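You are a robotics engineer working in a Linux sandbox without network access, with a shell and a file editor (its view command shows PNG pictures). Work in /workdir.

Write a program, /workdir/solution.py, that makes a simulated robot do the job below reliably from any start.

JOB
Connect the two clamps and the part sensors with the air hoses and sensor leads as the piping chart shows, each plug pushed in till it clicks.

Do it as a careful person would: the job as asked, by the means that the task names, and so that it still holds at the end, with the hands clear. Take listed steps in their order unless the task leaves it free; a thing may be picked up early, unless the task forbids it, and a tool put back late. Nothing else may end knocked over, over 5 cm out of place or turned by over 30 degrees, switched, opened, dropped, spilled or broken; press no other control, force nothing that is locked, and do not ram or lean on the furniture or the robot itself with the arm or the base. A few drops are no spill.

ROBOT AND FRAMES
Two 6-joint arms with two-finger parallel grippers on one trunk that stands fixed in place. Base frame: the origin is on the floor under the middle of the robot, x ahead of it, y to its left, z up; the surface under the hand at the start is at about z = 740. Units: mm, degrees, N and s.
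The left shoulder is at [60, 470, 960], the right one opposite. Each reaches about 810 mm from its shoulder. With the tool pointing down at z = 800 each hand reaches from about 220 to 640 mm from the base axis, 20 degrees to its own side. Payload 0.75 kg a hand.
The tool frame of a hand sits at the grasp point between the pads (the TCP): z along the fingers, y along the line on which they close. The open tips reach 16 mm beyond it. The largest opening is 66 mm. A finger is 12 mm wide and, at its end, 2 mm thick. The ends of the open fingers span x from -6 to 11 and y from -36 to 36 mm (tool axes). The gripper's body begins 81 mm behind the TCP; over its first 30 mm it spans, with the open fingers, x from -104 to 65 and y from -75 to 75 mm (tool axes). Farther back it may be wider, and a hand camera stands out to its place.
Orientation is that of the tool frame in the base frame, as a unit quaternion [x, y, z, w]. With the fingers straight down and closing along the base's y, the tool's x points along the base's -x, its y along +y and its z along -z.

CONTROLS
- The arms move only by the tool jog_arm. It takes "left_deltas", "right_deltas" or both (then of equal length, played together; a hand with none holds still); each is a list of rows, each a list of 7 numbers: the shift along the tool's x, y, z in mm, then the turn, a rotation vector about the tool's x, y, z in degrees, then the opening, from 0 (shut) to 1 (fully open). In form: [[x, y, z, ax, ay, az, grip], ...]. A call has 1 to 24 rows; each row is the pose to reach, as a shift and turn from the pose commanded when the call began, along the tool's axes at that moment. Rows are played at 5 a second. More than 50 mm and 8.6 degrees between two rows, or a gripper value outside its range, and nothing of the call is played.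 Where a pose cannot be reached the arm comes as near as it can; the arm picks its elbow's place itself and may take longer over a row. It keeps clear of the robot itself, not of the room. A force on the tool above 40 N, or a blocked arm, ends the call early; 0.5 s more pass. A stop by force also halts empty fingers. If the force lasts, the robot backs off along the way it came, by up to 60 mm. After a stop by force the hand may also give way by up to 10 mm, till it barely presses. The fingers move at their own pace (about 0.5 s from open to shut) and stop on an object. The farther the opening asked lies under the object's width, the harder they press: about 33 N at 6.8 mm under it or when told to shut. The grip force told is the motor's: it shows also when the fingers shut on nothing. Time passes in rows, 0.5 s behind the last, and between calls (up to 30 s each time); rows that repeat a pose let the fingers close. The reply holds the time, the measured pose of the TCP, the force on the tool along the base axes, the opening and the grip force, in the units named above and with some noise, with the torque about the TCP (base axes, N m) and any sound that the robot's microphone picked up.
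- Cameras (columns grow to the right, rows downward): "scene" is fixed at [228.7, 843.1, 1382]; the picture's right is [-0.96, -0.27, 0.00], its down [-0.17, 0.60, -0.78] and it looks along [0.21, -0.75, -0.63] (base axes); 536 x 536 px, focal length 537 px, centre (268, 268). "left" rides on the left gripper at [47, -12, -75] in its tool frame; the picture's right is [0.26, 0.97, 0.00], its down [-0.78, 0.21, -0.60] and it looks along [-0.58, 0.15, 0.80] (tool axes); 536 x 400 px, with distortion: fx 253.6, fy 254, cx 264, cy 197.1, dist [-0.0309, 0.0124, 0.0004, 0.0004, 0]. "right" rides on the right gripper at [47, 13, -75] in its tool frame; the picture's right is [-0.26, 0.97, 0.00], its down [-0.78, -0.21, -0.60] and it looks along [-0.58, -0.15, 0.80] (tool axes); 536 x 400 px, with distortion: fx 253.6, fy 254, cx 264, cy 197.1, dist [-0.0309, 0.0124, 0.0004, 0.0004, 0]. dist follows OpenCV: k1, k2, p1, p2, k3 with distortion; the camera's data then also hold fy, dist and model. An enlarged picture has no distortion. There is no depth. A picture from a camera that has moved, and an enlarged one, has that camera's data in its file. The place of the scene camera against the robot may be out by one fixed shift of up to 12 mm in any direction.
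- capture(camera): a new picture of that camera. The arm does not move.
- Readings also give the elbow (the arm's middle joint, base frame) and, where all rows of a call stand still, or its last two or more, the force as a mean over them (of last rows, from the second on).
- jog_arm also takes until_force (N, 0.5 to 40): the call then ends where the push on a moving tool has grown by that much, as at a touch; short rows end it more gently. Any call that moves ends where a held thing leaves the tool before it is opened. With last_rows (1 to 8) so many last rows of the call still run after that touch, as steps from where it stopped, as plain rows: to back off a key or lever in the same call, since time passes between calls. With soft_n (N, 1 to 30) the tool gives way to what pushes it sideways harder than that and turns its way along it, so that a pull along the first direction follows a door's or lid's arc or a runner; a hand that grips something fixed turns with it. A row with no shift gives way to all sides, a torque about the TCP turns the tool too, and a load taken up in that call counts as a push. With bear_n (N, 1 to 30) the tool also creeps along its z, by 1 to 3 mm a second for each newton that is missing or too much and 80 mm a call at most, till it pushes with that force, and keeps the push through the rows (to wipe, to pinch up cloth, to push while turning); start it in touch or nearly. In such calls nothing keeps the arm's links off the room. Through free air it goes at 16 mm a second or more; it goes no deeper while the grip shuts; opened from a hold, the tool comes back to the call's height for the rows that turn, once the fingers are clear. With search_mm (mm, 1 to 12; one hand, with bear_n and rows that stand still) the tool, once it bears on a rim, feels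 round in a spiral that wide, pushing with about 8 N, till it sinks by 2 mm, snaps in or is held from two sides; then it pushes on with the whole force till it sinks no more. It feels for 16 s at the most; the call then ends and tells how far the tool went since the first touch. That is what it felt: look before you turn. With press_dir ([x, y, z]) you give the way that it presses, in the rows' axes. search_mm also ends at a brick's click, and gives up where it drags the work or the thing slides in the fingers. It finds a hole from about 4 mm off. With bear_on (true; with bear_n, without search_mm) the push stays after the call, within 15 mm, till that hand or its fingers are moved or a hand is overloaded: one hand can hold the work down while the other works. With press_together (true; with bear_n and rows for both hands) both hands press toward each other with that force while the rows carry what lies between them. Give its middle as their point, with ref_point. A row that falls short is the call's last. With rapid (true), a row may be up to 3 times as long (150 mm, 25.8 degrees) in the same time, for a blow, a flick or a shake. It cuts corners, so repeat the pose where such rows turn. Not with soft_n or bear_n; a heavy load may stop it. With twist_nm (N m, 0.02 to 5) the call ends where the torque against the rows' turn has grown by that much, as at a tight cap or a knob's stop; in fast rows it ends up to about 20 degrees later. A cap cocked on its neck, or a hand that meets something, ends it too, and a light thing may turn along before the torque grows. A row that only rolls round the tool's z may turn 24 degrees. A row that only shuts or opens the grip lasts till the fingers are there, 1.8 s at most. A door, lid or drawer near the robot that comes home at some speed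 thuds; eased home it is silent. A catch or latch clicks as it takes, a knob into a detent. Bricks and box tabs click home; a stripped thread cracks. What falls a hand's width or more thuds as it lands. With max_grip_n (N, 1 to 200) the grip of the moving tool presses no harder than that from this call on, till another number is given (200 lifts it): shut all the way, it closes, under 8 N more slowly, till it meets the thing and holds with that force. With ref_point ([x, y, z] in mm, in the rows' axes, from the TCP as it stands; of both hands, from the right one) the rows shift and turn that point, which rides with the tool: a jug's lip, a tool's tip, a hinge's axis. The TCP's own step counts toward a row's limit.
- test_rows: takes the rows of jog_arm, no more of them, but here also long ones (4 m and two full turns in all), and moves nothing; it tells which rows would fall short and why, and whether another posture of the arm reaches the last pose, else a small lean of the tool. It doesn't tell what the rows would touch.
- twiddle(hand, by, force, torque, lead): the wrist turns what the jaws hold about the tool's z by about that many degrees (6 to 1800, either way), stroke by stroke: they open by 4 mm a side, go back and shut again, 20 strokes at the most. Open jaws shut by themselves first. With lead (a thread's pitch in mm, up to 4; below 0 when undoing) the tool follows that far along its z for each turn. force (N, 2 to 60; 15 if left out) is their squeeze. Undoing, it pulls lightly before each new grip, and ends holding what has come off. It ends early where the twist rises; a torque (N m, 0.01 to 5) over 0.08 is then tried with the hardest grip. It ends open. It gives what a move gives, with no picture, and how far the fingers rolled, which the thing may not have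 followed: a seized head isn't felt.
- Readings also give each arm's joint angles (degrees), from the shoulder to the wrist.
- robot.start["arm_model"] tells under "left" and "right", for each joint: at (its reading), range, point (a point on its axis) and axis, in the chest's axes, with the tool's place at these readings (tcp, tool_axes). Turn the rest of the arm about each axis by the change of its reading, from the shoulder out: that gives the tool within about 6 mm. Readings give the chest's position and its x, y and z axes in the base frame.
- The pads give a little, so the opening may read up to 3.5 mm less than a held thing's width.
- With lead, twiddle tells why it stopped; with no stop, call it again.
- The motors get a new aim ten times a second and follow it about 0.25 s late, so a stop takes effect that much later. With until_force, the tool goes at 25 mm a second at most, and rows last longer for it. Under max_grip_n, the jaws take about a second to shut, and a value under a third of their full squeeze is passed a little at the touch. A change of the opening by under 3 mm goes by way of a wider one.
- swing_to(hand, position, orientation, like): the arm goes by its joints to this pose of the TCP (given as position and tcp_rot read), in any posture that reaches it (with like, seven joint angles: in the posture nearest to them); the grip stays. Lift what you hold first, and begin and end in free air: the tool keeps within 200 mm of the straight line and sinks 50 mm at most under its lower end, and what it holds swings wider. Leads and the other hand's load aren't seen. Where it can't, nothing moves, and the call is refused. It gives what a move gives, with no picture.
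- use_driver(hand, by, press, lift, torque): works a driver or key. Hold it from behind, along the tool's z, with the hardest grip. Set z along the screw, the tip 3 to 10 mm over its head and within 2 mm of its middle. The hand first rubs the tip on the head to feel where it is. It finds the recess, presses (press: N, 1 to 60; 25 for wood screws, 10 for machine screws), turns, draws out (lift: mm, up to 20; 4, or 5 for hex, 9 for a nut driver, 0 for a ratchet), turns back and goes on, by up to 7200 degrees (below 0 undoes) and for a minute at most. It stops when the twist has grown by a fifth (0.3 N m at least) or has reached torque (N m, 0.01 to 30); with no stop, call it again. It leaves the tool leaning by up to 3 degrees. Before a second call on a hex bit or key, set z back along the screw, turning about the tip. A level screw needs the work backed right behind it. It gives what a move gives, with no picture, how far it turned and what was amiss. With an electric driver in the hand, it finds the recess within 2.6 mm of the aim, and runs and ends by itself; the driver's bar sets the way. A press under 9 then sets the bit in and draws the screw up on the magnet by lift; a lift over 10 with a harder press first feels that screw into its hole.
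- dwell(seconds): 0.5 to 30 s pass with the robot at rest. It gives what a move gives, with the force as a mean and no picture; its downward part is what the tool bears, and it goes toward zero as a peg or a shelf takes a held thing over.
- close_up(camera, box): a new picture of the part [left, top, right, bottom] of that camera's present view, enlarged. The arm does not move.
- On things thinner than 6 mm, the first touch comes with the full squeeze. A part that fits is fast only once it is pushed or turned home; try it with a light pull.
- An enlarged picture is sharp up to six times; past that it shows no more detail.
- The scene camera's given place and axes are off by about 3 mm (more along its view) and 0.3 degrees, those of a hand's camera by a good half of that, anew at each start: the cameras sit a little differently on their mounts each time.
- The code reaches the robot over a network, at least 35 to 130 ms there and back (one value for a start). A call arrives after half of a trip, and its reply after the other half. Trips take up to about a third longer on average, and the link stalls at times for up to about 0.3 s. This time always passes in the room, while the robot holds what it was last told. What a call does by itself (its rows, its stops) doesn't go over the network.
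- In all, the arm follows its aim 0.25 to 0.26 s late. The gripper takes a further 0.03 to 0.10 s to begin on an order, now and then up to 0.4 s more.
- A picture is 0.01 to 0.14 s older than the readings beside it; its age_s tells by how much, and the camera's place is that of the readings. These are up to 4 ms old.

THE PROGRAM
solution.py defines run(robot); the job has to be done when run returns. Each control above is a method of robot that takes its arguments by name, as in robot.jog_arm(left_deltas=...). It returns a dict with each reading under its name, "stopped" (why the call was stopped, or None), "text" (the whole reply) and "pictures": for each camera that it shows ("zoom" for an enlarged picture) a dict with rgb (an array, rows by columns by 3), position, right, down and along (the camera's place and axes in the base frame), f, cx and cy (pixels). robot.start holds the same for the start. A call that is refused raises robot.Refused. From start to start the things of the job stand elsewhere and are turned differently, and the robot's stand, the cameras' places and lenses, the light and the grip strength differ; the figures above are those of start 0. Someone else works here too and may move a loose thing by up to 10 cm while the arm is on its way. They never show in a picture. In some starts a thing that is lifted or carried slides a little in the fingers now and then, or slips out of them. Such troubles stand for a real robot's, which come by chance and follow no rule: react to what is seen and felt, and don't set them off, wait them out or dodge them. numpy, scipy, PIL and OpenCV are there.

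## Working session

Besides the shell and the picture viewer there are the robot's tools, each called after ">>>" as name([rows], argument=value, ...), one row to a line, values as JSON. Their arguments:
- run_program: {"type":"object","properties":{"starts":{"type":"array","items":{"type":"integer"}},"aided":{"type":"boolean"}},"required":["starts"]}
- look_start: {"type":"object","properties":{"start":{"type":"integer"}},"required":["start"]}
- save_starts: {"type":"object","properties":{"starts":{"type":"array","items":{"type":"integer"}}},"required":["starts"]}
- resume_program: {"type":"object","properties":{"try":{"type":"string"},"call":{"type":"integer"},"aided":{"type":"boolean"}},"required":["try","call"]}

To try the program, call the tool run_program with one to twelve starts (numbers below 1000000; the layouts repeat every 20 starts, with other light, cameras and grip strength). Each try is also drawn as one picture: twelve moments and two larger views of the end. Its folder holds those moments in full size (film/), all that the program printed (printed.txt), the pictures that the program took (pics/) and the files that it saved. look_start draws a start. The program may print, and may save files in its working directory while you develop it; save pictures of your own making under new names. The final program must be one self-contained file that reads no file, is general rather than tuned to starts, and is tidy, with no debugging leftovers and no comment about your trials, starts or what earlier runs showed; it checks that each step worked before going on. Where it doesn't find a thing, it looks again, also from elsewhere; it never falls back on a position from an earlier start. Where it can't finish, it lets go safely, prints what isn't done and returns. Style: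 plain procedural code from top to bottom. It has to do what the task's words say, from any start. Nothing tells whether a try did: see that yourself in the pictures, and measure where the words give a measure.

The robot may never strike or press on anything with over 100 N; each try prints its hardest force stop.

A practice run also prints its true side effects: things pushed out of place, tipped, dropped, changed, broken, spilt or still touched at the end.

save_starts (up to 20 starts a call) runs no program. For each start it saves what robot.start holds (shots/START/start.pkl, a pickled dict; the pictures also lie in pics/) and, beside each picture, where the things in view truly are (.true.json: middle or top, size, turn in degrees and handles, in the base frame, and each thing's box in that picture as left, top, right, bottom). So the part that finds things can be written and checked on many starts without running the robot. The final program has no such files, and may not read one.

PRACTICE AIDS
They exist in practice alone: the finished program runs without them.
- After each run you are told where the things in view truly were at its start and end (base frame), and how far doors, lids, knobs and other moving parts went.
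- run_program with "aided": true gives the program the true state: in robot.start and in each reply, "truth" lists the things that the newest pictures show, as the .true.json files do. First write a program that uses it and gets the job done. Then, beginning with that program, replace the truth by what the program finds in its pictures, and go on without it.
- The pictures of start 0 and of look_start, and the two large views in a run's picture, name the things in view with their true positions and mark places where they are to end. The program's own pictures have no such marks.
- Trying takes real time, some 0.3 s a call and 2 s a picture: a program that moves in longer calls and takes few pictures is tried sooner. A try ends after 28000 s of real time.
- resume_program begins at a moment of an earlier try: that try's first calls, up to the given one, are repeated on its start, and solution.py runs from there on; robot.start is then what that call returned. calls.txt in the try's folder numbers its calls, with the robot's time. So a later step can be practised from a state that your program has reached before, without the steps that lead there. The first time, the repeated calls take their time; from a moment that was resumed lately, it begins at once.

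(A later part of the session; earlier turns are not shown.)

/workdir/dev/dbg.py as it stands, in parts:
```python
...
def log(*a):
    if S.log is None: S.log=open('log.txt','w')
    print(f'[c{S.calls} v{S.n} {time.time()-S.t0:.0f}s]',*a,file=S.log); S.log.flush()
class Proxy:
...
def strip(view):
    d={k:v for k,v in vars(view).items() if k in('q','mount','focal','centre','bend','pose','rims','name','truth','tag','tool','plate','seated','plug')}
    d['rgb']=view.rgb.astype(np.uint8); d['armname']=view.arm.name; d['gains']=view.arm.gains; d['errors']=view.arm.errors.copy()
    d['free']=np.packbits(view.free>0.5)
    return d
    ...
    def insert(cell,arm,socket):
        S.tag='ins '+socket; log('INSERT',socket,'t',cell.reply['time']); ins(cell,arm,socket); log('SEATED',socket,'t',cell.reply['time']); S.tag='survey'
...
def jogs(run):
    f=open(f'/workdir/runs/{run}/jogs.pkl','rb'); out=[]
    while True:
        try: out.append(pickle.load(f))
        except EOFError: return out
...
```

```bash
cd /workdir && tail -n 4 runs/020_start7/calls.txt; cat runs/020_start7/log.txt | cut -c1-220; python3 - <<'E'
import sys; sys.path.insert(0,'/workdir/dev')
from dbg import *
for j in jogs('020_start7')[-3:]+jogs('020_start12')[38:42]: print(j[0],np.degrees(j[2]),np.degrees(j[3]),j[4])
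E
for s in 0 5 10 7 12; do python3 - <<E
import re,numpy as np
L=[l for l in open('runs/019_start$s/log.txt') if ' drive ' in l]
for l in L:
    e=np.array(eval(re.search(r'err (\[.*?\])',l).group(1)))
    if np.linalg.norm(e)>14: print($s,l[:200].strip())
E
done | head -30
```

```text
37 73.7 s jog_arm
38 75.5 s jog_arm
39 77.4 s jog_arm
40 80.2 s jog_arm
[c2 v0 7s]   drive left [520.0, 620.0, 800.0] len 585 err [-2.3, -6.1, -9.0] dq [-0.11, 1.14, 0.4, -2.17, -1.21, 1.33] q [24.0, 29.0, 118.0, 80.0, -17.0, -61.0] F [-4.5, -1.4, 1.4]
[c3 v0 9s]   reply jog_arm stopped in row 10 (left hand): the force on the tool changed by as much as was asked; the commanded pose now lies on the row's line, as far along as the tool got | heard None []
[c21 v0 43s]   drive left [420.0, 640.0, 800.0] len 105 err [-0.1, -2.9, -1.7] dq [-0.58, 0.27, 0.06, -0.16, 0.34, 0.12] q [11.0, 21.0, 132.0, 92.0, 29.0, -134.0] F [-0.7, -1.3, 3.5]
[c22 v0 46s]   reply jog_arm stopped in row 13 (left hand): the force on the tool changed by as much as was asked; the commanded pose now lies on the row's line, as far along as the tool got | heard None []
38 [  12.6   32.6  130.5  107.2   30.6 -151.2] [  11.2   32.9  129.9  107.6   30.9 -151.8] [-1.7, 3.0, -0.9]
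39 [  11.4   12.8  131.7   74.4   29.8 -113.3] [  11.2   12.6  131.    74.6   30.5 -113.8] [-0.7, -0.2, -3.5]
40 [ 21.5 -13.7 136.5  64.3   1.5 -61.7] [ 36.2  22.5 100.8 133.  -66.5 -67.1] [1.4, -1.1, 0.9]
39 [ 35.2  23.3  99.9 133.7 -66.4 -68. ] [ 35.   23.  101.1 133.6 -66.  -67.4] [0.9, 0.6, 2.8]
40 [ 34.6  34.9 103.2 128.3 -55.8 -55.2] [ 34.   34.7 104.2 128.1 -54.9 -54.7] [-0.1, 0.4, 2.7]
41 [ 34.5  39.8 103.  125.7 -53.4 -51.2] [ 34.   48.4 100.9 121.4 -48.9 -43.9] [-1.8, -0.5, 3.3]
42 [ 34.5  39.8 103.  125.7 -53.3 -51.3] [ 34.5  40.3 103.3 126.  -53.2 -51.2] [-2.5, -0.7, 5.2]
0 [c85 v26 310s]   drive left [392.0, 20.0, 853.0] len 155 err [-10.4, 9.8, -40.1] dq [-0.15, 2.79, 1.29, -2.34, -1.92, 0.29] q [-70.0, 44.0, 91.0, 78.0, 53.0, -125.0] F [3.1, -6.7, -5.3]
0 [c97 v29 407s]   drive left [668.0, 376.0, 1000.0] len 392 err [1.0, -5.2, -13.9] dq [-1.01, 1.32, -0.56, 1.91, -0.12, -0.86] q [0.0, 44.0, 44.0, -32.0, 75.0, -116.0] F [-13.8, -0.5, -3.2]
0 [c112 v35 479s]   drive left [546.0, 21.0, 836.0] len 218 err [-5.9, -2.9, -12.6] dq [-0.39, 0.72, 0.68, 0.03, -0.95, -1.66] q [-55.0, 57.0, 61.0, 66.0, 46.0, -97.0] F [-7.3, 8.5, 3.1]
0 [c186 v55 649s]   drive right [392.0, -14.0, 854.0] len 159 err [-8.4, -9.2, -39.5] dq [-0.06, 2.87, 0.97, 2.12, -2.1, 0.09] q [70.0, 42.0, 94.0, -84.0, 48.0, 125.0] F [4.3, 6.8, -5.2]
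0 [c187 v55 656s]   drive right [377.0, -358.0, 801.0] len 335 err [-7.3, -5.9, -12.5] dq [0.3, 2.49, -0.37, -1.6, 1.51, 0.05] q [23.0, 20.0, 122.0, -10.0, 43.0, -13.0] F [1.2, 1.4, 2.2]
0 [c205 v60 715s]   drive right [547.0, -16.0, 839.0] len 367 err [-12.4, 4.9, -15.3] dq [0.83, 0.52, 1.23, 0.78, -1.02, 1.43] q [53.0, 52.0, 67.0, -65.0, 36.0, 90.0] F [-7.6, -7.8, 2.5]
0 [c222 v65 753s]   drive right [393.0, -11.0, 850.0] len 168 err [9.6, -26.4, -39.4] dq [-2.56, 2.87, 1.48, 0.07, -1.56, 1.62] q [62.0, 38.0, 106.0, -112.0, 32.0, 140.0] F [8.0, 3.8, -5.6]
0 [c234 v68 802s]   drive right [666.0, -372.0, 1000.0] len 389 err [1.6, 7.6, -15.1] dq [1.3, 2.09, -1.9, -2.3, 0.69, 1.62] q [0.0, 44.0, 43.0, 32.0, 75.0, 117.0] F [-14.3, 0.2, -2.2]
0 [c236 v69 805s]   drive right [606.0, -452.0, 1000.0] len 108 err [-1.7, -3.0, -15.4] dq [0.25, 0.97, 0.66, -2.17, -0.55, 0.71] q [-5.0, 19.0, 86.0, 27.0, 47.0, 131.0] F [8.4, -0.4, 0.2]
0 [c238 v70 823s]   drive right [424.0, -103.0, 1000.0] len 396 err [1.2, -8.0, -16.2] dq [-1.56, 0.95, 1.43, 3.44, 0.16, -2.34] q [39.0, 11.0, 98.0, 23.0, 38.0, 147.0] F [-3.4, -4.4, 0.3]
0 [c242 v72 849s]   drive right [608.0, -155.0, 1000.0] len 283 err [-3.0, 8.3, -13.8] dq [0.9, 1.5, -0.52, -0.46, 0.2, 0.84] q [24.0, 39.0, 53.0, 25.0, 60.0, 137.0] F [-11.0, -5.4, -1.8]
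0 [c253 v77 914s]   drive right [667.0, -372.0, 1000.0] len 391 err [1.3, 8.8, -15.6] dq [1.32, 2.05, -1.6, -1.93, 0.5, 2.22] q [0.0, 44.0, 43.0, 32.0, 75.0, 118.0] F [-14.1, -0.7, -3.7]
0 [c255 v78 918s]   drive right [607.0, -452.0, 1000.0] len 109 err [-2.2, -1.0, -14.5] dq [0.33, 0.72, 1.06, -1.47, -0.89, 0.86] q [-5.0, 19.0, 86.0, 27.0, 47.0, 131.0] F [8.5, -1.0, -0.5]
0 [c257 v79 932s]   drive right [424.0, -103.0, 1000.0] len 394 err [0.7, -8.5, -12.8] dq [-1.62, 0.64, 1.18, 3.3, 0.77, -1.97] q [39.0, 11.0, 98.0, 22.0, 39.0, 147.0] F [-4.9, -5.1, -0.4]
0 [c261 v81 960s]   drive right [608.0, -155.0, 1000.0] len 281 err [-2.7, 9.2, -11.8] dq [1.0, 1.49, -0.81, -0.6, 0.24, 1.31] q [24.0, 39.0, 53.0, 25.0, 60.0, 137.0] F [-12.0, -5.2, -1.5]
0 [c263 v82 963s]   drive right [548.0, -75.0, 1000.0] len 92 err [3.3, -2.4, -14.2] dq [-0.32, 1.51, -0.46, -0.24, 0.42, 0.09] q [34.0, 35.0, 60.0, 20.0, 53.0, 147.0] F [11.8, 6.9, 1.7]
5 [c99 v30 307s]   drive left [390.0, 20.0, 855.0] len 163 err [-1.4, 5.6, -15.1] dq [0.07, 1.3, 0.54, -0.13, -0.02, -0.34] q [-70.0, 43.0, 87.0, 73.0, 57.0, -119.0] F [3.2, -6.7, -4.3]
5 [c158 v44 532s]   drive right [390.0, -27.0, 841.0] len 165 err [0.3, -6.2, -15.5] dq [-0.44, 1.25, 0.09, 1.25, -0.66, -0.36] q [69.0, 40.0, 98.0, -90.0, 48.0, 129.0] F [2.8, 6.4, -4.9]
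5 [c286 v86 951s]   drive left [514.0, 73.0, 804.0] len 390 err [1.3, -8.9, 11.1] dq [-0.68, 0.19, -2.53, 0.29, 0.97, -0.44] q [-33.0, 60.0, 42.0, -29.0, 73.0, -133.0] F [-6.6, 5.2, 9.5]
5 [c288 v87 958s]   drive left [507.0, 62.0, 778.0] len 38 err [13.8, -1.0, 21.8] dq [0.83, -0.55, -2.82, -0.44, 1.33, -0.19] q [-32.0, 60.0, 49.0, -36.0, 65.0, -125.0] F [0.9, 3.7, 20.6]
10 [c62 v22 190s]   drive left [442.0, 111.0, 851.0] len 156 err [-10.1, 6.7, -34.0] dq [-0.11, 2.74, 1.05, -0.84, -1.82, -0.86] q [-59.0, 36.0, 107.0, 92.0, 45.0, -134.0] F [3.0, -5.3, -5.0]
10 [c64 v22 205s]   drive left [435.0, 3.0, 790.0] len 118 err [-12.5, 4.5, -15.4] dq [0.1, 1.27, 0.57, -1.64, 2.14, 2.21] q [-44.0, 49.0, 76.0, -41.0, 40.0, -107.0] F [-3.7, 3.8, 9.0]
10 [c99 v30 320s]   drive left [587.0, 175.0, 1000.0] len 174 err [-1.7, 1.0, -16.3] dq [-0.03, 1.05, 0.74, 0.26, -0.02, -0.45] q [-22.0, 32.0, 66.0, -27.0, 56.0, -133.0] F [-10.2, 4.6, -2.4]
10 [c128 v38 490s]   drive left [443.0, -35.0, 853.0] len 160 err [-3.5, 16.3, -49.5] dq [0.63, 3.65, 1.02, -1.61, -0.93, 0.29] q [-61.0, 46.0, 89.0, 106.0, 28.0, -126.0] F [5.6, -5.7, -4.6]
10 [c130 v38 507s]   drive left [422.0, 312.0, 791.0] len 331 err [4.4, -11.3, 17.4] dq [-1.32, -2.42, 0.04, 1.07, -0.15, -0.15] q [-39.0, 34.0, 98.0, 33.0, 67.0, 42.0] F [-2.3, -0.1, 1.9]
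10 [c131 v38 511s]   drive left [422.0, 312.0, 766.0] len 44 err [6.3, -10.3, 19.1] dq [-0.63, -2.27, -0.96, -0.28, 1.02, 0.07] q [-38.0, 37.0, 97.0, 32.0, 66.0, 40.0] F [-8.2, 2.7, 22.3]
10 [c200 v57 667s]   drive left [443.0, -35.0, 856.0] len 159 err [0.6, 18.6, -49.9] dq [1.13, 3.55, 0.8, -2.85, -1.38, 0.95] q [-63.0, 49.0, 84.0, 94.0, 37.0, -120.0] F [6.2, -6.5, -6.1]
10 [c201 v57 676s]   drive left [358.0, 156.0, 798.0] len 193 err [-9.8, 7.3, -15.2] dq [-0.41, 2.17, 0.12, 0.29, 1.46, 0.28] q [-47.0, 40.0, 86.0, 0.0, 72.0, -1.0] F [0.8, -0.9, 2.0]
10 [c207 v58 689s]   drive left [469.0, 334.0, 1000.0] len 82 err [-1.2, -2.6, -14.1] dq [-0.41, 1.49, 0.57, 0.06, -0.35, -0.74] q [-19.0, 16.0, 83.0, 0.0, 83.0, 41.0] F [8.4, -4.1, 0.6]
10 [c218 v62 728s]   drive left [593.0, -35.0, 836.0] len 309 err [-12.3, -5.9, -20.8] dq [-0.89, 1.31, 0.52, -1.04, -0.33, 0.16] q [-48.0, 63.0, 47.0, 39.0, 22.0, -47.0] F [-9.2, 8.6, 5.5]Exception ignored on flushing sys.stdout:
BrokenPipeError: [Errno 32] Broken pipe
Exception ignored on flushing sys.stdout:
BrokenPipeError: [Errno 32] Broken pipe
```

```bash
cd /workdir; ls; ls dev dev/src tmp runs; wc -l dev/src/*.py; cat dev/src/10_head.py dev/src/20_arm.py
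```

```text
dev
pics
runs
shots
solution.py
start0
tmp
dev:
__pycache__
aided012.py
ba.py
ba2.py
ba3.py
bot.py
build.py
cal1.py
cal2.py
cal3.py
dbg.py
dims.py
dims2.py
dims3.py
exp015.py
exp016.py
exp019.py
exp020.py
fake.py
fric.py
kin.py
main.py
plan009.py
plate.py
reach.py
rect.py
src

dev/src:
10_head.py
20_arm.py
30_view.py
40_plate.py
50_travel.py
55_shapes.py
60_plugs.py
70_handle.py
90_run.py

runs:
002_start2
003_start2
004_start0
005_start0
006_start0
007_start0
008_start0
009_start0
010_start0
010_start20
011_start0
011_start1
011_start14
011_start19
011_start2
011_start3
011_start5
011_start6
012_start0
012_start10
012_start5
013_start0
013_start5
014_start0
014_start5
015_start0
015_start10
015_start5
016_start0
017_start5
018_start10
019_start0
019_start10
019_start12
019_start5
019_start7
020_start12
020_start7

tmp:
a.png
b.png
cal009.pkl
cal010.pkl
charts.py
dims_hose.pkl
dims_sensor.pkl
dry
mont.py
pk.py
plan009.pkl
plugfits.pkl
poses004.pkl
scenes0.png
scenes12.png
scenes18.png
scenes6.png
t1.py
t2.py
t3.py
t4.py
t5.py
t6.py
t7.py
t8.py
t9.py
v.py
vn.py
   99 dev/src/10_head.py
  173 dev/src/20_arm.py
  104 dev/src/30_view.py
  156 dev/src/40_plate.py
  159 dev/src/50_travel.py
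  152 dev/src/55_shapes.py
  201 dev/src/60_plugs.py
  265 dev/src/70_handle.py
  117 dev/src/90_run.py
 1426 total
"""Pipes the clamp test plate: finds each line, takes its plugs one by one and clicks them into their sockets."""
from types import SimpleNamespace

import cv2
import numpy as np
from scipy.spatial.transform import Rotation

X, Y, Z = np.eye(3)
TABLE = 740.0
SIDES = {"left": 1, "right": -1}

# The piping chart: side of the plate, colour of the line, socket at the device, socket at the middle block.
CHART = [
    ("left", "yellow", "left PART", "B"), ("right", "yellow", "right PART", "C"),
    ("left", "yellow", "left ARM", "A"), ("right", "yellow", "right ARM", "D"),
    ("left", "blue", "left SHUT", "1"), ("right", "blue", "right SHUT", "3"),
    ("left", "black", "left OPEN", "2"), ("right", "black", "right OPEN", "4"),
]

# The plate in its own frame: x away from the robot, y to the left, z up from the table.
SOCKET_TOP, LABEL_TOP = 52.0, 44.85
SOCKETS = {
    "1": (-40, 54), "2": (-40, 18), "3": (-40, -18), "4": (-40, -54),
    "A": (40, 54), "B": (40, 18), "C": (40, -18), "D": (40, -54),
    "left SHUT": (-40, 157), "left OPEN": (-40, 210), "left ARM": (-40, 265), "left PART": (40, 162),
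    "right SHUT": (-40, -157), "right OPEN": (-40, -210), "right ARM": (-40, -265), "right PART": (40, -162),
}
SOCKET_COLOUR = {socket: line[1] for line in CHART for socket in line[2:]}
BLOCKS = [  # x from, x to, |y| from, |y| to, top
    (-75, 75, 0, 360, 7), (-68, -22, 0, 76, 46), (12, 58, 0, 76, 46), (-68, -22, 136, 231, 46),
    (-68, -10, 231, 305, 46), (-50, 55, 307, 325, 50), (22, 58, 262, 307, 46), (12, 58, 141, 208, 46),
    (120, 300, 0, 450, 220),
]
STAND = (-300, 191, -900, 900, 838)


class Trouble(Exception):
    """A step did not work."""


# ---------------------------------------------------------------- geometry

def length(v):
    return np.linalg.norm(v, axis=-1)


def unit(v):
    return v / (length(v)[..., None] + 1e-12)


def turn(vector):
    vector = np.asarray(vector, float)
    return Rotation.from_rotvec(vector.reshape(-1, 3)).as_matrix().reshape(vector.shape + (3,))


def turn_vector(matrix):
    return Rotation.from_matrix(matrix.reshape(-1, 3, 3)).as_rotvec().reshape(matrix.shape[:-1])


def pose(rotation, position):
    frame = np.zeros(np.broadcast_shapes(np.shape(rotation)[:-2], np.shape(position)[:-1]) + (4, 4))
    frame[..., :3, :3], frame[..., :3, 3], frame[..., 3, 3] = rotation, position, 1
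    return frame


def shifted(frame, shift):
    return pose(frame[..., :3, :3], frame[..., :3, 3] + shift)


def inverse(frame):
    return np.linalg.inv(frame)


def apply(frame, points):
    return points @ frame[:3, :3].T + frame[:3, 3]


def twist(frame):
    return np.concatenate([turn_vector(frame[..., :3, :3]), frame[..., :3, 3]], -1)


def untwist(vector):
    return pose(turn(vector[..., :3]), vector[..., 3:])


def across(axis):
    """Two unit vectors square to the axis and to each other; the first is the upper one."""
    level = unit(np.cross(axis, Z + 1e-3 * X))
    return np.cross(level, axis), level


def attitude(heading, lean):
    """The tool pointing down, leant by so many degrees towards a heading."""
    return turn(np.radians(heading) * Z) @ turn(np.radians(180 - lean) * Y)


def median(values):
    return float(np.median(values)) if np.size(values) else 0.0


# ---------------------------------------------------------------- arms

JOINTS = [0, 1, 3, 4, 5, 6]
AXES = np.array([Z, Y, Y, Z, Y, Z])
LINKS = np.array([[0, 0, 0], [59.55, 0, 300], [0, 0, 300], [0, 0, 0], [0, 0, 0], [0, 0, 199.7]])
PLAY = np.radians([0.24, 0.7, 0.38, 0.2, 0.15, 0.3])  # about how far friction lets each joint trail its command
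FULL_OPENING = 66.0


def new_arm(start, name):
    """An arm's state. Its errors are six joint offsets, four sags and the twist of the camera's mount.

    Its lags are how far each joint's command must lie from its reading to turn it back, and to turn it on.
    """
    model = start["arm_model"][name]
    signs = np.array([1, 1, 1, 1, 1, 1]) if model["axis"][0][2] > 0 else np.array([-1, 1, 1, -1, 1, -1])
    return SimpleNamespace(
        name=name, signs=signs, shoulder=np.add(model["point"][1], start["chest position"]),
        limits=np.sort(np.radians(model["range"])[JOINTS] * signs[:, None]), errors=np.zeros(16),
        aim=None, lags=np.array([-PLAY, PLAY]), sides=np.zeros(6), opening=FULL_OPENING, gains=np.ones(3),
        calibrated=False, held=None)


def chain(arm, q):
    """The tool's pose, and a point on the axis of each joint with that axis."""
    turns = turn(q[..., None] * AXES)
    rotation, point = np.eye(3), arm.shoulder + 0 * q[..., :3]
    points, axes = [], []
    for joint in range(6):
        rotation = rotation @ turns[..., joint, :, :]
        points.append(point)
        axes.append(rotation @ AXES[joint])
        point = point + rotation @ LINKS[joint]
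    return pose(rotation, point), np.stack(points, -2), np.stack(axes, -2)


def forward(arm, q):
    return chain(arm, q)[0]


def backward(arm, tool, branch):
    """Joint angles for tool poses with the wrist bent one way or the other, and the room left to the limits."""
    to_wrist = tool[..., :3, 3] - LINKS[5, 2] * tool[..., :3, 2] - arm.shoulder
    yaw = np.arctan2(to_wrist[..., 1], to_wrist[..., 0])
    reach, upper, fore = length(to_wrist), length(LINKS[1]), LINKS[2, 2]
    slope = np.arccos(to_wrist[..., 2] / reach)
    rise = np.arccos(np.clip((upper ** 2 + reach ** 2 - fore ** 2) / (2 * upper * reach), -1, 1))
    fall = np.arccos(np.clip((fore ** 2 + reach ** 2 - upper ** 2) / (2 * fore * reach), -1, 1))
    shoulder, forearm = slope - rise - np.arctan2(LINKS[1, 0], LINKS[1, 2]), slope + fall
    wrist = np.swapaxes(turn(yaw[..., None] * Z) @ turn(forearm[..., None] * Y), -1, -2) @ tool[..., :3, :3]
    q = np.stack([yaw, shoulder, forearm - shoulder,
                  np.arctan2(branch * wrist[..., 1, 2], branch * wrist[..., 0, 2]),
                  branch * np.arccos(np.clip(wrist[..., 2, 2], -1, 1)),
                  np.arctan2(branch * wrist[..., 2, 1], -branch * wrist[..., 2, 0])], -1)
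    room = np.degrees(np.minimum(q - arm.limits[:, 0], arm.limits[:, 1] - q)).min(-1)
    return q, np.minimum(room, (upper + fore - 4 - reach) / 2)


def polish(arm, q, goal, joints=6, rounds=3, damping=100):
    """Joint angles near q for the goal; with three joints, for its position alone."""
    q = q.copy()
    for _ in range(rounds):
        tool, points, axes = chain(arm, q)
        rates = np.concatenate([np.cross(axes, tool[..., None, :3, 3] - points), 200 * axes], -1)[..., :joints, :joints]
        swing = turn_vector(goal[..., :3, :3] @ np.swapaxes(tool[..., :3, :3], -1, -2))
        miss = np.concatenate([goal[..., :3, 3] - tool[..., :3, 3], 200 * swing], -1)[..., :joints, None]
        change = np.linalg.solve(rates @ np.swapaxes(rates, -1, -2) + damping * np.eye(joints), rates @ miss)
        q[..., :joints] += np.clip(change[..., 0], -0.3, 0.3)
    return q


def joint_error(arm, q, errors):
    """How far the joints truly stand from their readings."""
    tool, points, axes = chain(arm, q)
    weight_at = tool[..., None, :3, 3] - 120 * tool[..., None, :3, 2]
    lever = (np.cross(weight_at - points, -Z) * axes).sum(-1) / 1000
    return errors[:6] + lever * np.r_[0, errors[6:10], 0]


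def take_reply(cell, reply):
    """Keeps the newest readings: q is the joints as read, true_q and tool are the best guess of the truth."""
    cell.reply = reply
    for name, arm in cell.arms.items():
        read = pose(Rotation.from_quat(reply[name + "_tcp_rot"]).as_matrix(), reply[name + "_position"])
        arm.q = polish(arm, np.radians(reply[name + "_joint angles"])[JOINTS] * arm.signs, read, 6, 1, 2e4)
        arm.true_q = arm.q + joint_error(arm, arm.q, arm.errors)
        arm.tool = forward(arm, arm.true_q)
        arm.width = reply[name + "_opening"]
        if arm.aim is None or length(arm.aim[:3, 3] - read[:3, 3]) > 60:
            arm.aim, arm.lags = read, arm.lags - arm.lags.mean(0)
    return reply


def jog(cell, arm, aims, **options):
    """One call of jog_arm through these commanded poses."""
    steps = twist(inverse(arm.aim) @ aims)
    rows = np.c_[steps[:, 3:], np.degrees(steps[:, :3]), np.full(len(steps), arm.opening / FULL_OPENING)]
    try:
        reply = cell.robot.jog_arm(**{arm.name + "_deltas": rows.tolist()}, **options)
    except cell.robot.Refused as refusal:
        raise Trouble(f"a move was refused: {refusal}")
    arm.aim = None if reply["stopped"] or options else aims[-1]
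    return take_reply(cell, reply)


def set_opening(cell, arm, opening):
    arm.opening = opening
    jog(cell, arm, np.array([arm.aim] * 2))


def joint_path(arm, begin, end, count=40):
    """From one posture to another: the wrist's joints turn evenly while the TCP keeps to the straight line."""
    share = np.linspace(0, 1, count + 1)[1:, None]
    first, last = forward(arm, np.array([begin, end]))[:, :3, 3]
    path = polish(arm, begin + share * (end - begin), pose(np.eye(3), first + share * (last - first)), 3, 4)
    return np.clip(path, arm.limits[:, 0], arm.limits[:, 1])


def follow(cell, arm, wanted, gain, free):
    """Plays rows that bring the joints' readings to those wanted; a move through free air teaches their lags."""
    middle, half = arm.lags.mean(0), (arm.lags[1] - arm.lags[0]) / 2
    sides = np.clip((polish(arm, arm.q, arm.aim, rounds=6) - arm.q - middle) / half, -1, 1)
    begin, orders = arm.q, []
    for change, q in zip(np.diff(np.vstack([begin, wanted]), axis=0), wanted):
        sides = np.clip(sides + gain * change / half, -1, 1)
        orders.append(q + middle + sides * half)
    aims = [arm.aim]
    for aim in forward(arm, np.array(orders)):
        step = twist(inverse(aims[-1]) @ aim)
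        parts = int(max(length(step[3:]) / 49, np.degrees(length(step[:3])) / 8.4)) + 1
        aims += list(aims[-1] @ untwist(step * np.arange(1, parts + 1)[:, None] / parts))
    for first in range(1, len(aims), 24):
        reply = jog(cell, arm, np.array(aims[first:first + 24]))
        if reply["stopped"]:
            raise Trouble(f"the {arm.name} arm was stopped: {reply['stopped']}")
    turned = (np.abs(sides) == 1) & (np.abs(wanted - begin).max(0) > 0)
    if free:
        miss = np.clip(wanted[-1] - arm.q, -0.03, 0.03) * turned
        miss -= np.clip(0.4 * miss, -0.002, 0.002)
        widen = miss * (sides == -arm.sides) * (np.abs(wanted - begin).max() < 0.1) / 2
        half = np.clip(half + sides * widen, 0.4 * PLAY, 2 * PLAY)
        middle = np.clip(middle + miss - widen, -0.05, 0.05)
        arm.lags = np.array([middle - half, middle + half])
    arm.sides = np.where(turned, sides, arm.sides)


def drive(cell, arm, postures, pace=40.0, free=True):
    """Moves through the postures at so many mm a row, easing out at the end."""
    stops = [arm.true_q] + list(postures)
    path = np.vstack([stops[0]] + [joint_path(arm, a, b) for a, b in zip(stops, stops[1:])])
    steps = twist(inverse(forward(arm, path[:-1])) @ forward(arm, path[1:]))
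    cost = np.maximum.reduce([length(steps[:, 3:]) / pace, np.degrees(length(steps[:, :3])) / 7,
                              np.degrees(np.abs(np.diff(path, axis=0))).max(1) / 14])
    done = np.r_[0, np.cumsum(cost + 1e-9)]
    brake = min(done[-1], 0.6)
    marks = np.r_[np.linspace(0, done[-1] - brake, int(np.ceil(done[-1] - brake)) + 1)[1:],
                  done[-1] - brake * np.array([0.45, 0.15, 0])]
    wanted = np.stack([np.interp(marks, done, joint) for joint in path.T], 1)
    follow(cell, arm, wanted - joint_error(arm, wanted, arm.errors), 6, free)


def posture_for(arm, tool, near):
    """The posture for a tool pose that lies nearest to another one, or None."""
    options = [backward(arm, tool, branch) for branch in (1, -1)]
    options = [q for q, room in options if room > 0]
    return min(options, key=lambda q: np.abs(q - near).sum(), default=None)


def nudge(cell, arm, tool, pace=12.0, free=True):
    """A short straight move."""
    drive(cell, arm, [np.clip(polish(arm, arm.true_q, tool, rounds=8), *arm.limits.T)], pace, free)
```

```bash
cd /workdir; cat dev/src/30_view.py dev/src/40_plate.py dev/src/50_travel.py
```

```text
# ---------------------------------------------------------------- pictures

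# Outlines of the fully open fingers in the left hand's picture, as slopes of the rays; the right one is mirrored.
FINGER_OUTLINES = [[(-1.2, -0.28), (-0.305, -0.335), (-0.295, -0.2), (-0.8, 0.73), (-1.0, 0.9), (-1.2, 0.9)],
                   [(0.34, -0.18), (1.2, 0.23), (1.2, 0.9), (0.45, 0.9), (0.27, -0.075)]]


def pixels(view, points):
    """Where points, given in the camera's frame, show in its picture."""
    slope = points[..., :2] / np.maximum(points[..., 2:], 5)
    square = np.minimum((slope ** 2).sum(-1, keepdims=True), 3)
    return slope * (1 + view.bend[0] * square + view.bend[1] * square ** 2) * view.focal + view.centre


def project(view, points):
    return pixels(view, apply(inverse(view.pose), points))


def rays(view, spots):
    """Directions, in the base frame, of the rays through these pixels."""
    slope = bent = (spots - view.centre) / view.focal
    for _ in range(3):
        square = (slope ** 2).sum(-1, keepdims=True)
        slope = bent / (1 + view.bend[0] * square + view.bend[1] * square ** 2)
    return unit(np.concatenate([slope, np.ones_like(square)], -1)) @ view.pose[:3, :3].T


def sample(image, spots):
    """The image at these pixels, zero outside it."""
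    flat = spots.reshape(-1, 2).astype(np.float32)
    count = len(flat)
    flat = np.pad(flat, ((0, 1024 - count % 1024), (0, 0))).reshape(-1, 1024, 2)
    values = cv2.remap(image, flat, None, cv2.INTER_LINEAR).reshape((-1,) + image.shape[2:])
    return values[:count].reshape(spots.shape[:-1] + image.shape[2:])


def blur(image, sigma):
    return cv2.GaussianBlur(image, (0, 0), sigma)


def camera_pose(arm, q, mount, errors):
    return forward(arm, q + joint_error(arm, q, errors)) @ mount @ untwist(errors[10:])


def take_view(cell, arm, box=None):
    """A picture from the arm's camera, whole or enlarged, with the camera's pose and the part free of fingers."""
    if box is None:
        picture = take_reply(cell, {**cell.reply, **cell.robot.capture(camera=arm.name)})["pictures"][arm.name]
    else:
        picture = take_reply(cell, {**cell.reply, **cell.robot.close_up(camera=arm.name, box=box)})["pictures"]["zoom"]
    axes = Rotation.from_matrix(np.array([picture["right"], picture["down"], picture["along"]]).T).as_matrix()
    view = SimpleNamespace(
        arm=arm, q=arm.q, mount=inverse(forward(arm, arm.q)) @ pose(axes, picture["position"]),
        rgb=picture["rgb"].astype(np.float32), focal=np.array([picture["f"], picture.get("fy", picture["f"])]),
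        centre=np.array([picture["cx"], picture["cy"]]) - 0.5, bend=picture.get("dist", np.zeros(2)))
    view.pose = camera_pose(arm, view.q, view.mount, arm.errors)
    view.free = np.zeros(view.rgb.shape[:2], np.float32)
    view.free[4:-4, 4:-4] = 1
    for outline in FINGER_OUTLINES if arm.width > FULL_OPENING - 5 else []:
        corners = pixels(view, 100 * np.c_[np.array(outline) * [SIDES[arm.name], 1], np.ones(len(outline))])
        cv2.fillPoly(view.free, [corners.round().astype(np.int32)], 0)
    return view


def looking_at(arm, point, rotation, distance):
    """The tool pose from which the camera has the point in the middle of its picture."""
    side = SIDES[arm.name]
    camera, along = np.array([47, -12.6 * side, -75]), np.array([-0.576, 0.152 * side, 0.803])
    return pose(rotation, point - rotation @ (camera + distance * along))


def edge_rates(view, points, normals):
    """How points in the camera's frame move along normals in the picture, per twist of the points."""
    depth = np.maximum(points[:, 2], 5)
    rate = np.c_[normals, -(normals * points[:, :2]).sum(1) / depth] * (view.focal[0] / depth)[:, None]
    return np.c_[np.cross(points, rate), rate]


def edge_normals(view, points, tangents):
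    spots = pixels(view, points)
    along = unit(pixels(view, points + 0.5 * tangents) - spots)
    return spots, np.c_[-along[:, 1], along[:, 0]]


def best_peaks(strength, offsets, reach, least, enough):
    """In each row, the offset of the strong peak nearest to the middle, and whether there is one."""
    before, middle, after = strength[:, :-2], strength[:, 1:-1], strength[:, 2:]
    worth = np.minimum(middle, enough) + 0.05 * middle
    worth = worth * ((middle >= before) & (middle > after) & (middle > least)) * np.exp(-0.5 * (offsets[1:-1] / reach) ** 2)
    at = np.arange(len(strength)), worth.argmax(1)
    fraction = 0.5 * (before[at] - after[at]) / (before[at] - 2 * middle[at] + after[at] - 1e-9)
    return offsets[1:-1][at[1]] + np.clip(fraction, -1, 1), worth[at] > 0


def robust_step(rates, misses, weights, reach, prior, drift):
    """The step that best explains the misses, heeding less those that do not agree, and the misses' information."""
    step = np.zeros(len(prior))
    for scale in reach / np.array([2, 3, 4, 5]):
        trust = weights / (1 + ((misses - rates @ step) / scale) ** 2) ** 2 / max(scale, 1) ** 2
        information = rates.T @ (rates * trust[:, None])
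        step = np.linalg.solve(information + prior, rates.T @ (trust * misses) - prior @ drift)
    return step, information


# ---------------------------------------------------------------- the plate, and the arms' errors against it

CHANNEL = {"yellow": 0, "blue": 1, "black": 2}
ERROR_SPREAD = np.r_[np.radians([3] * 6 + [1.5] * 4 + [0.25] * 3), [1.5] * 3]


def plate_edges():
    """Points on the rims of the labels and holes, the rims' directions there, and the channel that shows them."""
    points, outward, channels = [], [], []
    for name, (x, y) in SOCKETS.items():
        colour = SOCKET_COLOUR[name]
        middle, half = np.array([x - 18.1, y, LABEL_TOP]), 10.8 if len(name) == 1 else 16.9
        for sign in (-1, 1):
            points += [middle + (6 * sign, half * share, 0) for share in np.linspace(-0.85, 0.85, 7)]
            points += [middle + (6 * share, half * sign, 0) for share in np.linspace(-0.7, 0.7, 4)]
            outward += [sign * X] * 7 + [sign * Y] * 4
        ring = turn(np.arange(12)[:, None] * np.pi / 6 * Z) @ X
        points += list((x, y, SOCKET_TOP) + ring * (5.18 if colour == "yellow" else 4.32))
        outward += list(ring)
        channels += [CHANNEL[colour]] * 22 + [CHANNEL["black"]] * 12
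    return np.array(points), np.cross(Z, outward), np.array(channels)


PLATE_EDGES = plate_edges()


def contrast(view):
    """Yellowness, blueness and darkness, each against the brightness round about."""
    red, green, blue = cv2.split(blur(view.rgb * view.arm.gains.astype(np.float32), 0.7))
    bright = np.maximum(np.maximum(red, green), blue)
    return np.dstack([np.minimum(red, green) - blue, blue - red, -bright]) / (blur(bright, 12) + 25)[..., None]


def track_plate(view, maps, camera, reaches, spread):
    """Fits the camera's pose in the plate's frame to the rims; gives it, its information and the rims that fit."""
    points, tangents, channels = PLATE_EDGES
    first = placed = inverse(camera)
    prior = np.diag(np.repeat(spread, 3) ** -2.0)
    for reach in reaches:
        seen = apply(placed, points)
        spots, normals = edge_normals(view, seen, tangents @ placed[:3, :3].T)
        offsets = np.arange(-reach - 2, reach + 3)
        profiles = sample(maps, spots[:, None] + offsets[:, None] * normals[:, None])[np.arange(len(seen)), :, channels]
        misses, found = best_peaks(profiles[:, :-2] - profiles[:, 2:], offsets[1:-1], reach, 0.1, 0.35)
        found &= (seen[:, 2] > 20) & (sample(view.free, spots) > 0.9)
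        rates = edge_rates(view, seen, normals)
        step, information = robust_step(rates, misses, found, reach, prior, twist(placed @ inverse(first)))
        placed = untwist(step) @ placed
    return inverse(placed), information, int((found & (np.abs(misses - rates @ step) < 0.8)).sum())


def slide_plate(view, maps, camera, span):
    """The camera turned so that the plate's rims lie best on the picture, searched over so many pixels."""
    points, tangents, channels = PLATE_EDGES
    placed = inverse(camera)
    spots, normals = edge_normals(view, apply(placed, points), tangents @ placed[:3, :3].T)
    shifts = np.mgrid[-span:span + 1:2, -span:span + 1:2].reshape(2, -1).T
    moved, soft, each = spots[:, None] + shifts, blur(maps, 1.5), np.arange(len(spots))
    rise = (sample(soft, moved - 2.5 * normals[:, None]) - sample(soft, moved + 2.5 * normals[:, None]))[each, :, channels]
    shift = shifts[(np.clip(rise, -0.3, 0.3) * sample(view.free, moved)).sum(0).argmax()]
    middle = np.average(spots, 0, sample(view.free, spots) + 1e-9)
    before, after = rays(view, np.array([middle, middle + shift])) @ view.pose[:3, :3]
    return camera @ pose(turn(np.cross(after, before)), np.zeros(3))


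def search_plate(view, maps):
    """The likeliest poses of the camera in the plate's frame, from one picture with a poorly known pose."""
    marks = [(x - 18, y, CHANNEL[SOCKET_COLOUR[name]]) for name, (x, y) in SOCKETS.items()]
    marks += [(x, y, CHANNEL["black"]) for x, y in SOCKETS.values()] + [(45, 150, 1), (45, -150, 1)]
    marks = np.array(marks)
    spots = np.clip(blur(maps, 1.5) - blur(maps, 5), -0.25, 0.25) * cv2.erode(view.free, np.ones((7, 7)))[..., None]
    x, y = np.meshgrid(np.arange(270, 811, 3.0), np.arange(-660, 661, 3.0), indexing="ij")
    ground = np.dstack([x, y, np.full_like(x, TABLE + 47)])
    rows, columns = len(x) - 80, len(x[0]) - 200
    found = []
    for tilt in np.radians(np.mgrid[-6:7:3, -6:7:3, :1].reshape(3, -1).T):
        camera = pose(turn(tilt) @ view.pose[:3, :3], view.pose[:3, 3])
        flat = sample(spots, pixels(view, apply(inverse(camera), ground)))
        for yaw in np.radians(np.arange(-20, 21, 2)):
            cells = (marks[:, :2] @ turn(yaw * Z)[:2, :2].T / 3).round().astype(int).clip([-40, -100], [40, 100]) + (40, 100)
            score = sum(flat[i:i + rows, j:j + columns, channel] for (i, j), channel in zip(cells, marks[:, 2]))
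            i, j = np.unravel_index(score.argmax(), score.shape)
            found.append((score[i, j], inverse(pose(turn(yaw * Z), ground[i + 40, j + 100] - 47 * Z)) @ camera))
    return [camera for _, camera in sorted(found, key=lambda item: -item[0])[:10]]


def plate_pose(place):
    return pose(turn(place[3] * Z), place[:3])


def calibrate(cell):
    """Fits the plate's place and the errors of both arms to all the sightings of the plate."""
    arms = list(cell.arms.values())
    groups = [[np.array(column) for column in zip(*cell.sightings[arm.name])] for arm in arms]
    spread = np.r_[300, 300, 1.5, 1, ERROR_SPREAD, ERROR_SPREAD]
    usual = np.r_[540, 0, TABLE, np.zeros(33)]

    def misses(guess):
        parts = []
        for arm, errors, group in zip(arms, guess[4:].reshape(2, 16), groups):
            if group:
                q, mount, seen, weight = group
                miss = twist(inverse(plate_pose(guess[:4]) @ seen) @ camera_pose(arm, q, mount, errors))
                parts.append((weight @ miss[..., None])[..., 0])
        return np.vstack(parts)

    guess = np.r_[cell.place, arms[0].errors, arms[1].errors]
    for scale in (1000, 10, 4, 4):
        miss = misses(guess)
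        rates = np.array([(misses(guess + step) - miss).ravel() * 1e4 for step in np.diag(spread) * 1e-4])
        trust = np.repeat(1 / (1 + (length(miss) / scale) ** 2), 6)
        guess = guess - spread * np.linalg.solve((rates * trust) @ rates.T + np.eye(36),
                                                 (rates * trust) @ miss.ravel() + (guess - usual) / spread)
    cell.place, cell.plate = guess[:4], plate_pose(guess[:4])
    arms[0].errors, arms[1].errors = guess[4:].reshape(2, 16)
    take_reply(cell, cell.reply)


def sight_plate(cell, view):
    """Looks for the plate in a picture. Where it shows, learns from it and sets the picture's pose by it."""
    arm, maps = view.arm, contrast(view)
    if not cell.sightings[arm.name]:
        guesses, reaches, spread = search_plate(view, maps), (8, 5, 3, 2, 2), (0.06, 20)
    elif not arm.calibrated:
        guesses = [slide_plate(view, maps, inverse(cell.plate) @ view.pose, 30)]
        reaches, spread = (8, 5, 3, 2, 2), (0.04, 12)
    else:
        guesses, reaches, spread = [inverse(cell.plate) @ view.pose], (9, 5, 3, 2, 2), (0.01, 3)
    fits = [track_plate(view, maps, guess, reaches, spread) for guess in guesses]
    camera, information, view.rims = max(fits, key=lambda fit: fit[2])
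    if view.rims < (40 if arm.calibrated else 110):
        return False
    doubt = np.linalg.inv(information + 1e-6 * np.eye(6)) + np.diag(np.repeat([0.0025, 0.7], 3) ** 2)
    if not any(cell.sightings.values()):
        plate = view.pose @ inverse(camera)
        cell.place = np.r_[plate[:2, 3], TABLE, np.arctan2(plate[1, 0], plate[0, 0])]
    cell.sightings[arm.name].append((view.q, view.mount, camera, np.linalg.cholesky(np.linalg.inv(doubt)).T))
    calibrate(cell)
    view.pose = cell.plate @ camera
    return True


def balance_colours(cell, view):
    """Sets the camera's colour gains so that the table in front of the plate gets its usual colour."""
    ground = np.mgrid[-260:-90:4, -450:450:4, :1].reshape(3, -1).T
    spots = project(view, apply(cell.plate, ground))
    colours = sample(view.rgb, spots)[sample(view.free, spots) > 0.9]
    if len(colours) > 300:
        gains = np.array([1.0, 0.95, 0.76]) / np.median(colours / (colours.sum(1, keepdims=True) + 1), 0)
        view.arm.gains = gains / gains[1]


def socket_point(cell, name):
    return apply(cell.plate, np.r_[SOCKETS[name], SOCKET_TOP])


# ---------------------------------------------------------------- keeping clear, and looking about

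HIGH = 1000.0
FINGERTIP = [(-2, 0, 16), (8, 0, 16), (-2, 2, 16), (8, 2, 16)]
FINGER = [(x, y, z) for z, low, high, thick in ((0, -6, 11, 6), (-18, -15, 16, 12), (-36, -24, 21, 18), (-55, -33, 27, 24))
          for x in (low, high) for y in (0, thick)]
BODY = ([(x, y, z) for x in (-33, 27) for y in (0, 19, 38, 57, 75) for z in (-81, -112)]
        + [(x, y, z) for x, z in ((65, -72), (65, -92), (45, -60), (-104, -96), (-85, -90), (-60, -90), (-104, -125))
           for y in (0, 24)] + [(x, 35, z) for x in (-35, 35) for z in (-150, -200)])


def hand_points(opening):
    """Points on the outside of the hand, the eight on the fingertips first."""
    half = np.vstack([np.array(FINGERTIP + FINGER) + opening / 2 * Y, BODY])
    return np.stack([half, half * [1, -1, 1]], 1).reshape(-1, 3)


def box_gap(points, boxes):
    x, y, z = (points[..., axis, None] for axis in range(3))
    x0, x1, y0, y1, top = np.array(boxes, float).T
    return np.maximum(np.maximum(np.maximum(x0 - x, x - x1), np.maximum(y0 - y, y - y1)), z - top).min(-1)


def free_space(cell, points):
    """Distance from points to the stand, the plate's blocks, the chart and the plugs that are in."""
    boxes = [(x0, x1, *sorted((side * y0, side * y1)), top) for x0, x1, y0, y1, top in BLOCKS for side in (1, -1)]
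    for name, (x, y) in SOCKETS.items():
        boxes.append((x - 10, x + 10, y - 10, y + 10, 125 if name in cell.seated else SOCKET_TOP))
    return np.minimum(box_gap(apply(inverse(cell.plate), points), boxes), box_gap(points, [STAND]))


def clearance(cell, tools, opening):
    """How near the hand comes to fixed things at these poses. The fingertips may brush the table."""
    points = np.einsum("...ij,pj->...pi", tools[..., :3, :3], hand_points(opening)) + tools[..., None, :3, 3]
    height = points[..., 2] - cell.place[2]
    height[..., :24] += 10
    return np.minimum(free_space(cell, points), height).min(-1)


def raised(arm, q, height):
    """The posture with the tool straight above where it is at q, at that height if it is not higher."""
    tool = forward(arm, q)
    for rise in np.linspace(0, max(0.0, height - tool[2, 3]), 5)[1:]:
        higher, room = backward(arm, shifted(tool, rise * Z), np.sign(q[4]))
        if room < 0 or np.abs(higher - q).max() > 0.7:
            higher = np.clip(polish(arm, q, shifted(tool, rise * Z), 3, 5), *arm.limits.T)
        q = higher
    return q


def travel(cell, arm, goal):
    """Takes the empty hand to a posture: up, across above the lines, and down."""
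    for height in HIGH + np.array([-10, 30, 70, 110]):
        up, over = raised(arm, arm.true_q, height), raised(arm, goal, height)
        tools = forward(arm, joint_path(arm, up, over, 20))
        if (hand_points(arm.opening) @ tools[:, 2, :3].T + tools[:, 2, 3]).min() > HIGH - 45:
            break
    drive(cell, arm, [up, over, goal])
    if length(arm.tool[:3, 3] - forward(arm, goal)[:3, 3]) > 30:
        raise Trouble(f"the {arm.name} arm did not get to its place")


def park(cell, arm):
    """Puts the hand out of the way, high up at its own side."""
    place = np.array([300, SIDES[arm.name] * 500, 1110])
    if length(arm.tool[:3, 3] - place) > 40:
        travel(cell, arm, backward(arm, pose(attitude(0, 0), place), 1)[0])


def make_way(cell, arm):
    cell.last = arm
    for other in cell.arms.values():
        if other is not arm:
            park(cell, other)


def joint_travel(begin, end):
    """A measure of the effort of going from one posture to another, in radians."""
    return np.abs(end - begin).max(-1) + 0.3 * np.abs(end - begin).sum(-1) + 0.7 * (begin[..., 4] * end[..., 4] < 0)


def sight_lines(arm, tools, points):
    """For each tool pose and each point: the way from the camera to it, and how well it would show (0 to 1)."""
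    cameras = tools @ arm.mount
    ways = points - cameras[:, None, :3, 3]
    seen = ways @ cameras[:, :3, :3]
    u, v = SIDES[arm.name] * seen[..., 0] / np.maximum(seen[..., 2], 1), seen[..., 1] / np.maximum(seen[..., 2], 1)
    free = (v < np.maximum(-0.36, -0.23 + 0.47 * (u - 0.34)) * (u > -0.28) - 0.36 * (u <= -0.28)) | (
        (u > -0.26 - 0.54 * np.maximum(v + 0.2, 0)) & (u < 0.24 + 0.18 * np.maximum(v, 0)))
    free &= (np.abs(u) < 0.98) & (np.abs(v) < 0.73)
    return unit(ways), free * np.minimum(1, 340 / length(ways)) ** 2


def viewpoints(arm, points, leans):
    """Postures high over the points that the arm can take, with their sight lines."""
    middle = points.mean(0)
    places = np.mgrid[-240:181:60, -320:321:80, :1].reshape(3, -1).T + (middle[0], middle[1], HIGH)
    turns = np.array([attitude(heading, lean) for heading in range(-150, 151, 30) for lean in leans])
    tools = pose(turns[:, None], places[places[:, 0] > 200]).reshape(-1, 4, 4)
    q, room = backward(arm, tools, 1)
    usable = (room > 8) & (q[:, 4] > 0.25)
    return q[usable], *sight_lines(arm, tools[usable], points)


def view_from(cell, arm, q):
    make_way(cell, arm)
    arm.opening = FULL_OPENING
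    travel(cell, arm, q)
    return take_view(cell, arm)


def survey(cell, points, count, views):
    """Adds pictures from above to the views, chosen so that each of the points shows well from two places."""
    choices = [(arm, *viewpoints(arm, points, (-38, -20, 0))) for arm in cell.arms.values()]
    for _ in range(count):
        offers = []
        for arm, q, ways, shows in choices:
            worth, cover = shows ** 2, np.zeros(len(points))
            for view in views:
                sights = points - view.pose[:3, 3]
                seen = sample(view.free, project(view, points)) * np.minimum(1, 340 / length(sights)) ** 4
                worth = worth * (1 - seen * np.maximum(0, 1 - length(np.cross(ways, unit(sights))) / 0.3))
                cover += seen
            worth = (worth * 0.5 ** cover).mean(1) / (0.5 ** cover).mean() - 0.025 * joint_travel(arm.true_q, q)
            if len(q):
                offers.append((worth.max() - 0.08 * (arm is not cell.last), arm, q[worth.argmax()]))
        if offers:
            views.append(view_from(cell, *max(offers, key=lambda offer: offer[0])[1:]))
            sight_plate(cell, views[-1])


def learn_arm(cell, arm):
    """Finds the plate with this arm's camera and learns the arm's errors from views of it in varied postures."""
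    labels = np.array([(x - 10, y, LABEL_TOP) for x, y in SOCKETS.values()])
    tried = []
    for _ in range(10):
        q, _, shows = viewpoints(arm, apply(cell.plate, labels), (-38, -15, 10))
        worth = np.minimum(shows.mean(1) / (0.45 if cell.sightings[arm.name] else 1), 1)
        for earlier in tried:
            worth = worth * np.minimum(1, 0.1 + length(q - earlier) / 1.8)
        tried.append(q[(worth - 0.03 * joint_travel(arm.true_q, q)).argmax()])
        view = view_from(cell, arm, tried[-1])
        if sight_plate(cell, view):
            balance_colours(cell, view)
        if len(cell.sightings[arm.name]) == 5:
            break
    if len(cell.sightings[arm.name]) < 3:
        raise Trouble(f"the {arm.name} camera sees too little of the plate")
    arm.calibrated = True


def close_view(cell, arm, point, size):
    """An enlarged picture of so many mm round a point."""
    seen = apply(inverse(arm.tool @ arm.mount), point)
    half = float(np.clip(arm.focal * size / 2 / seen[2], 45, 200))
    u, v = np.clip(arm.focal * seen[:2] / seen[2] + arm.centre, half, (536 - half, 400 - half))
    return take_view(cell, arm, [float(u - half), float(v - half), float(u + half), float(v + half)])
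```

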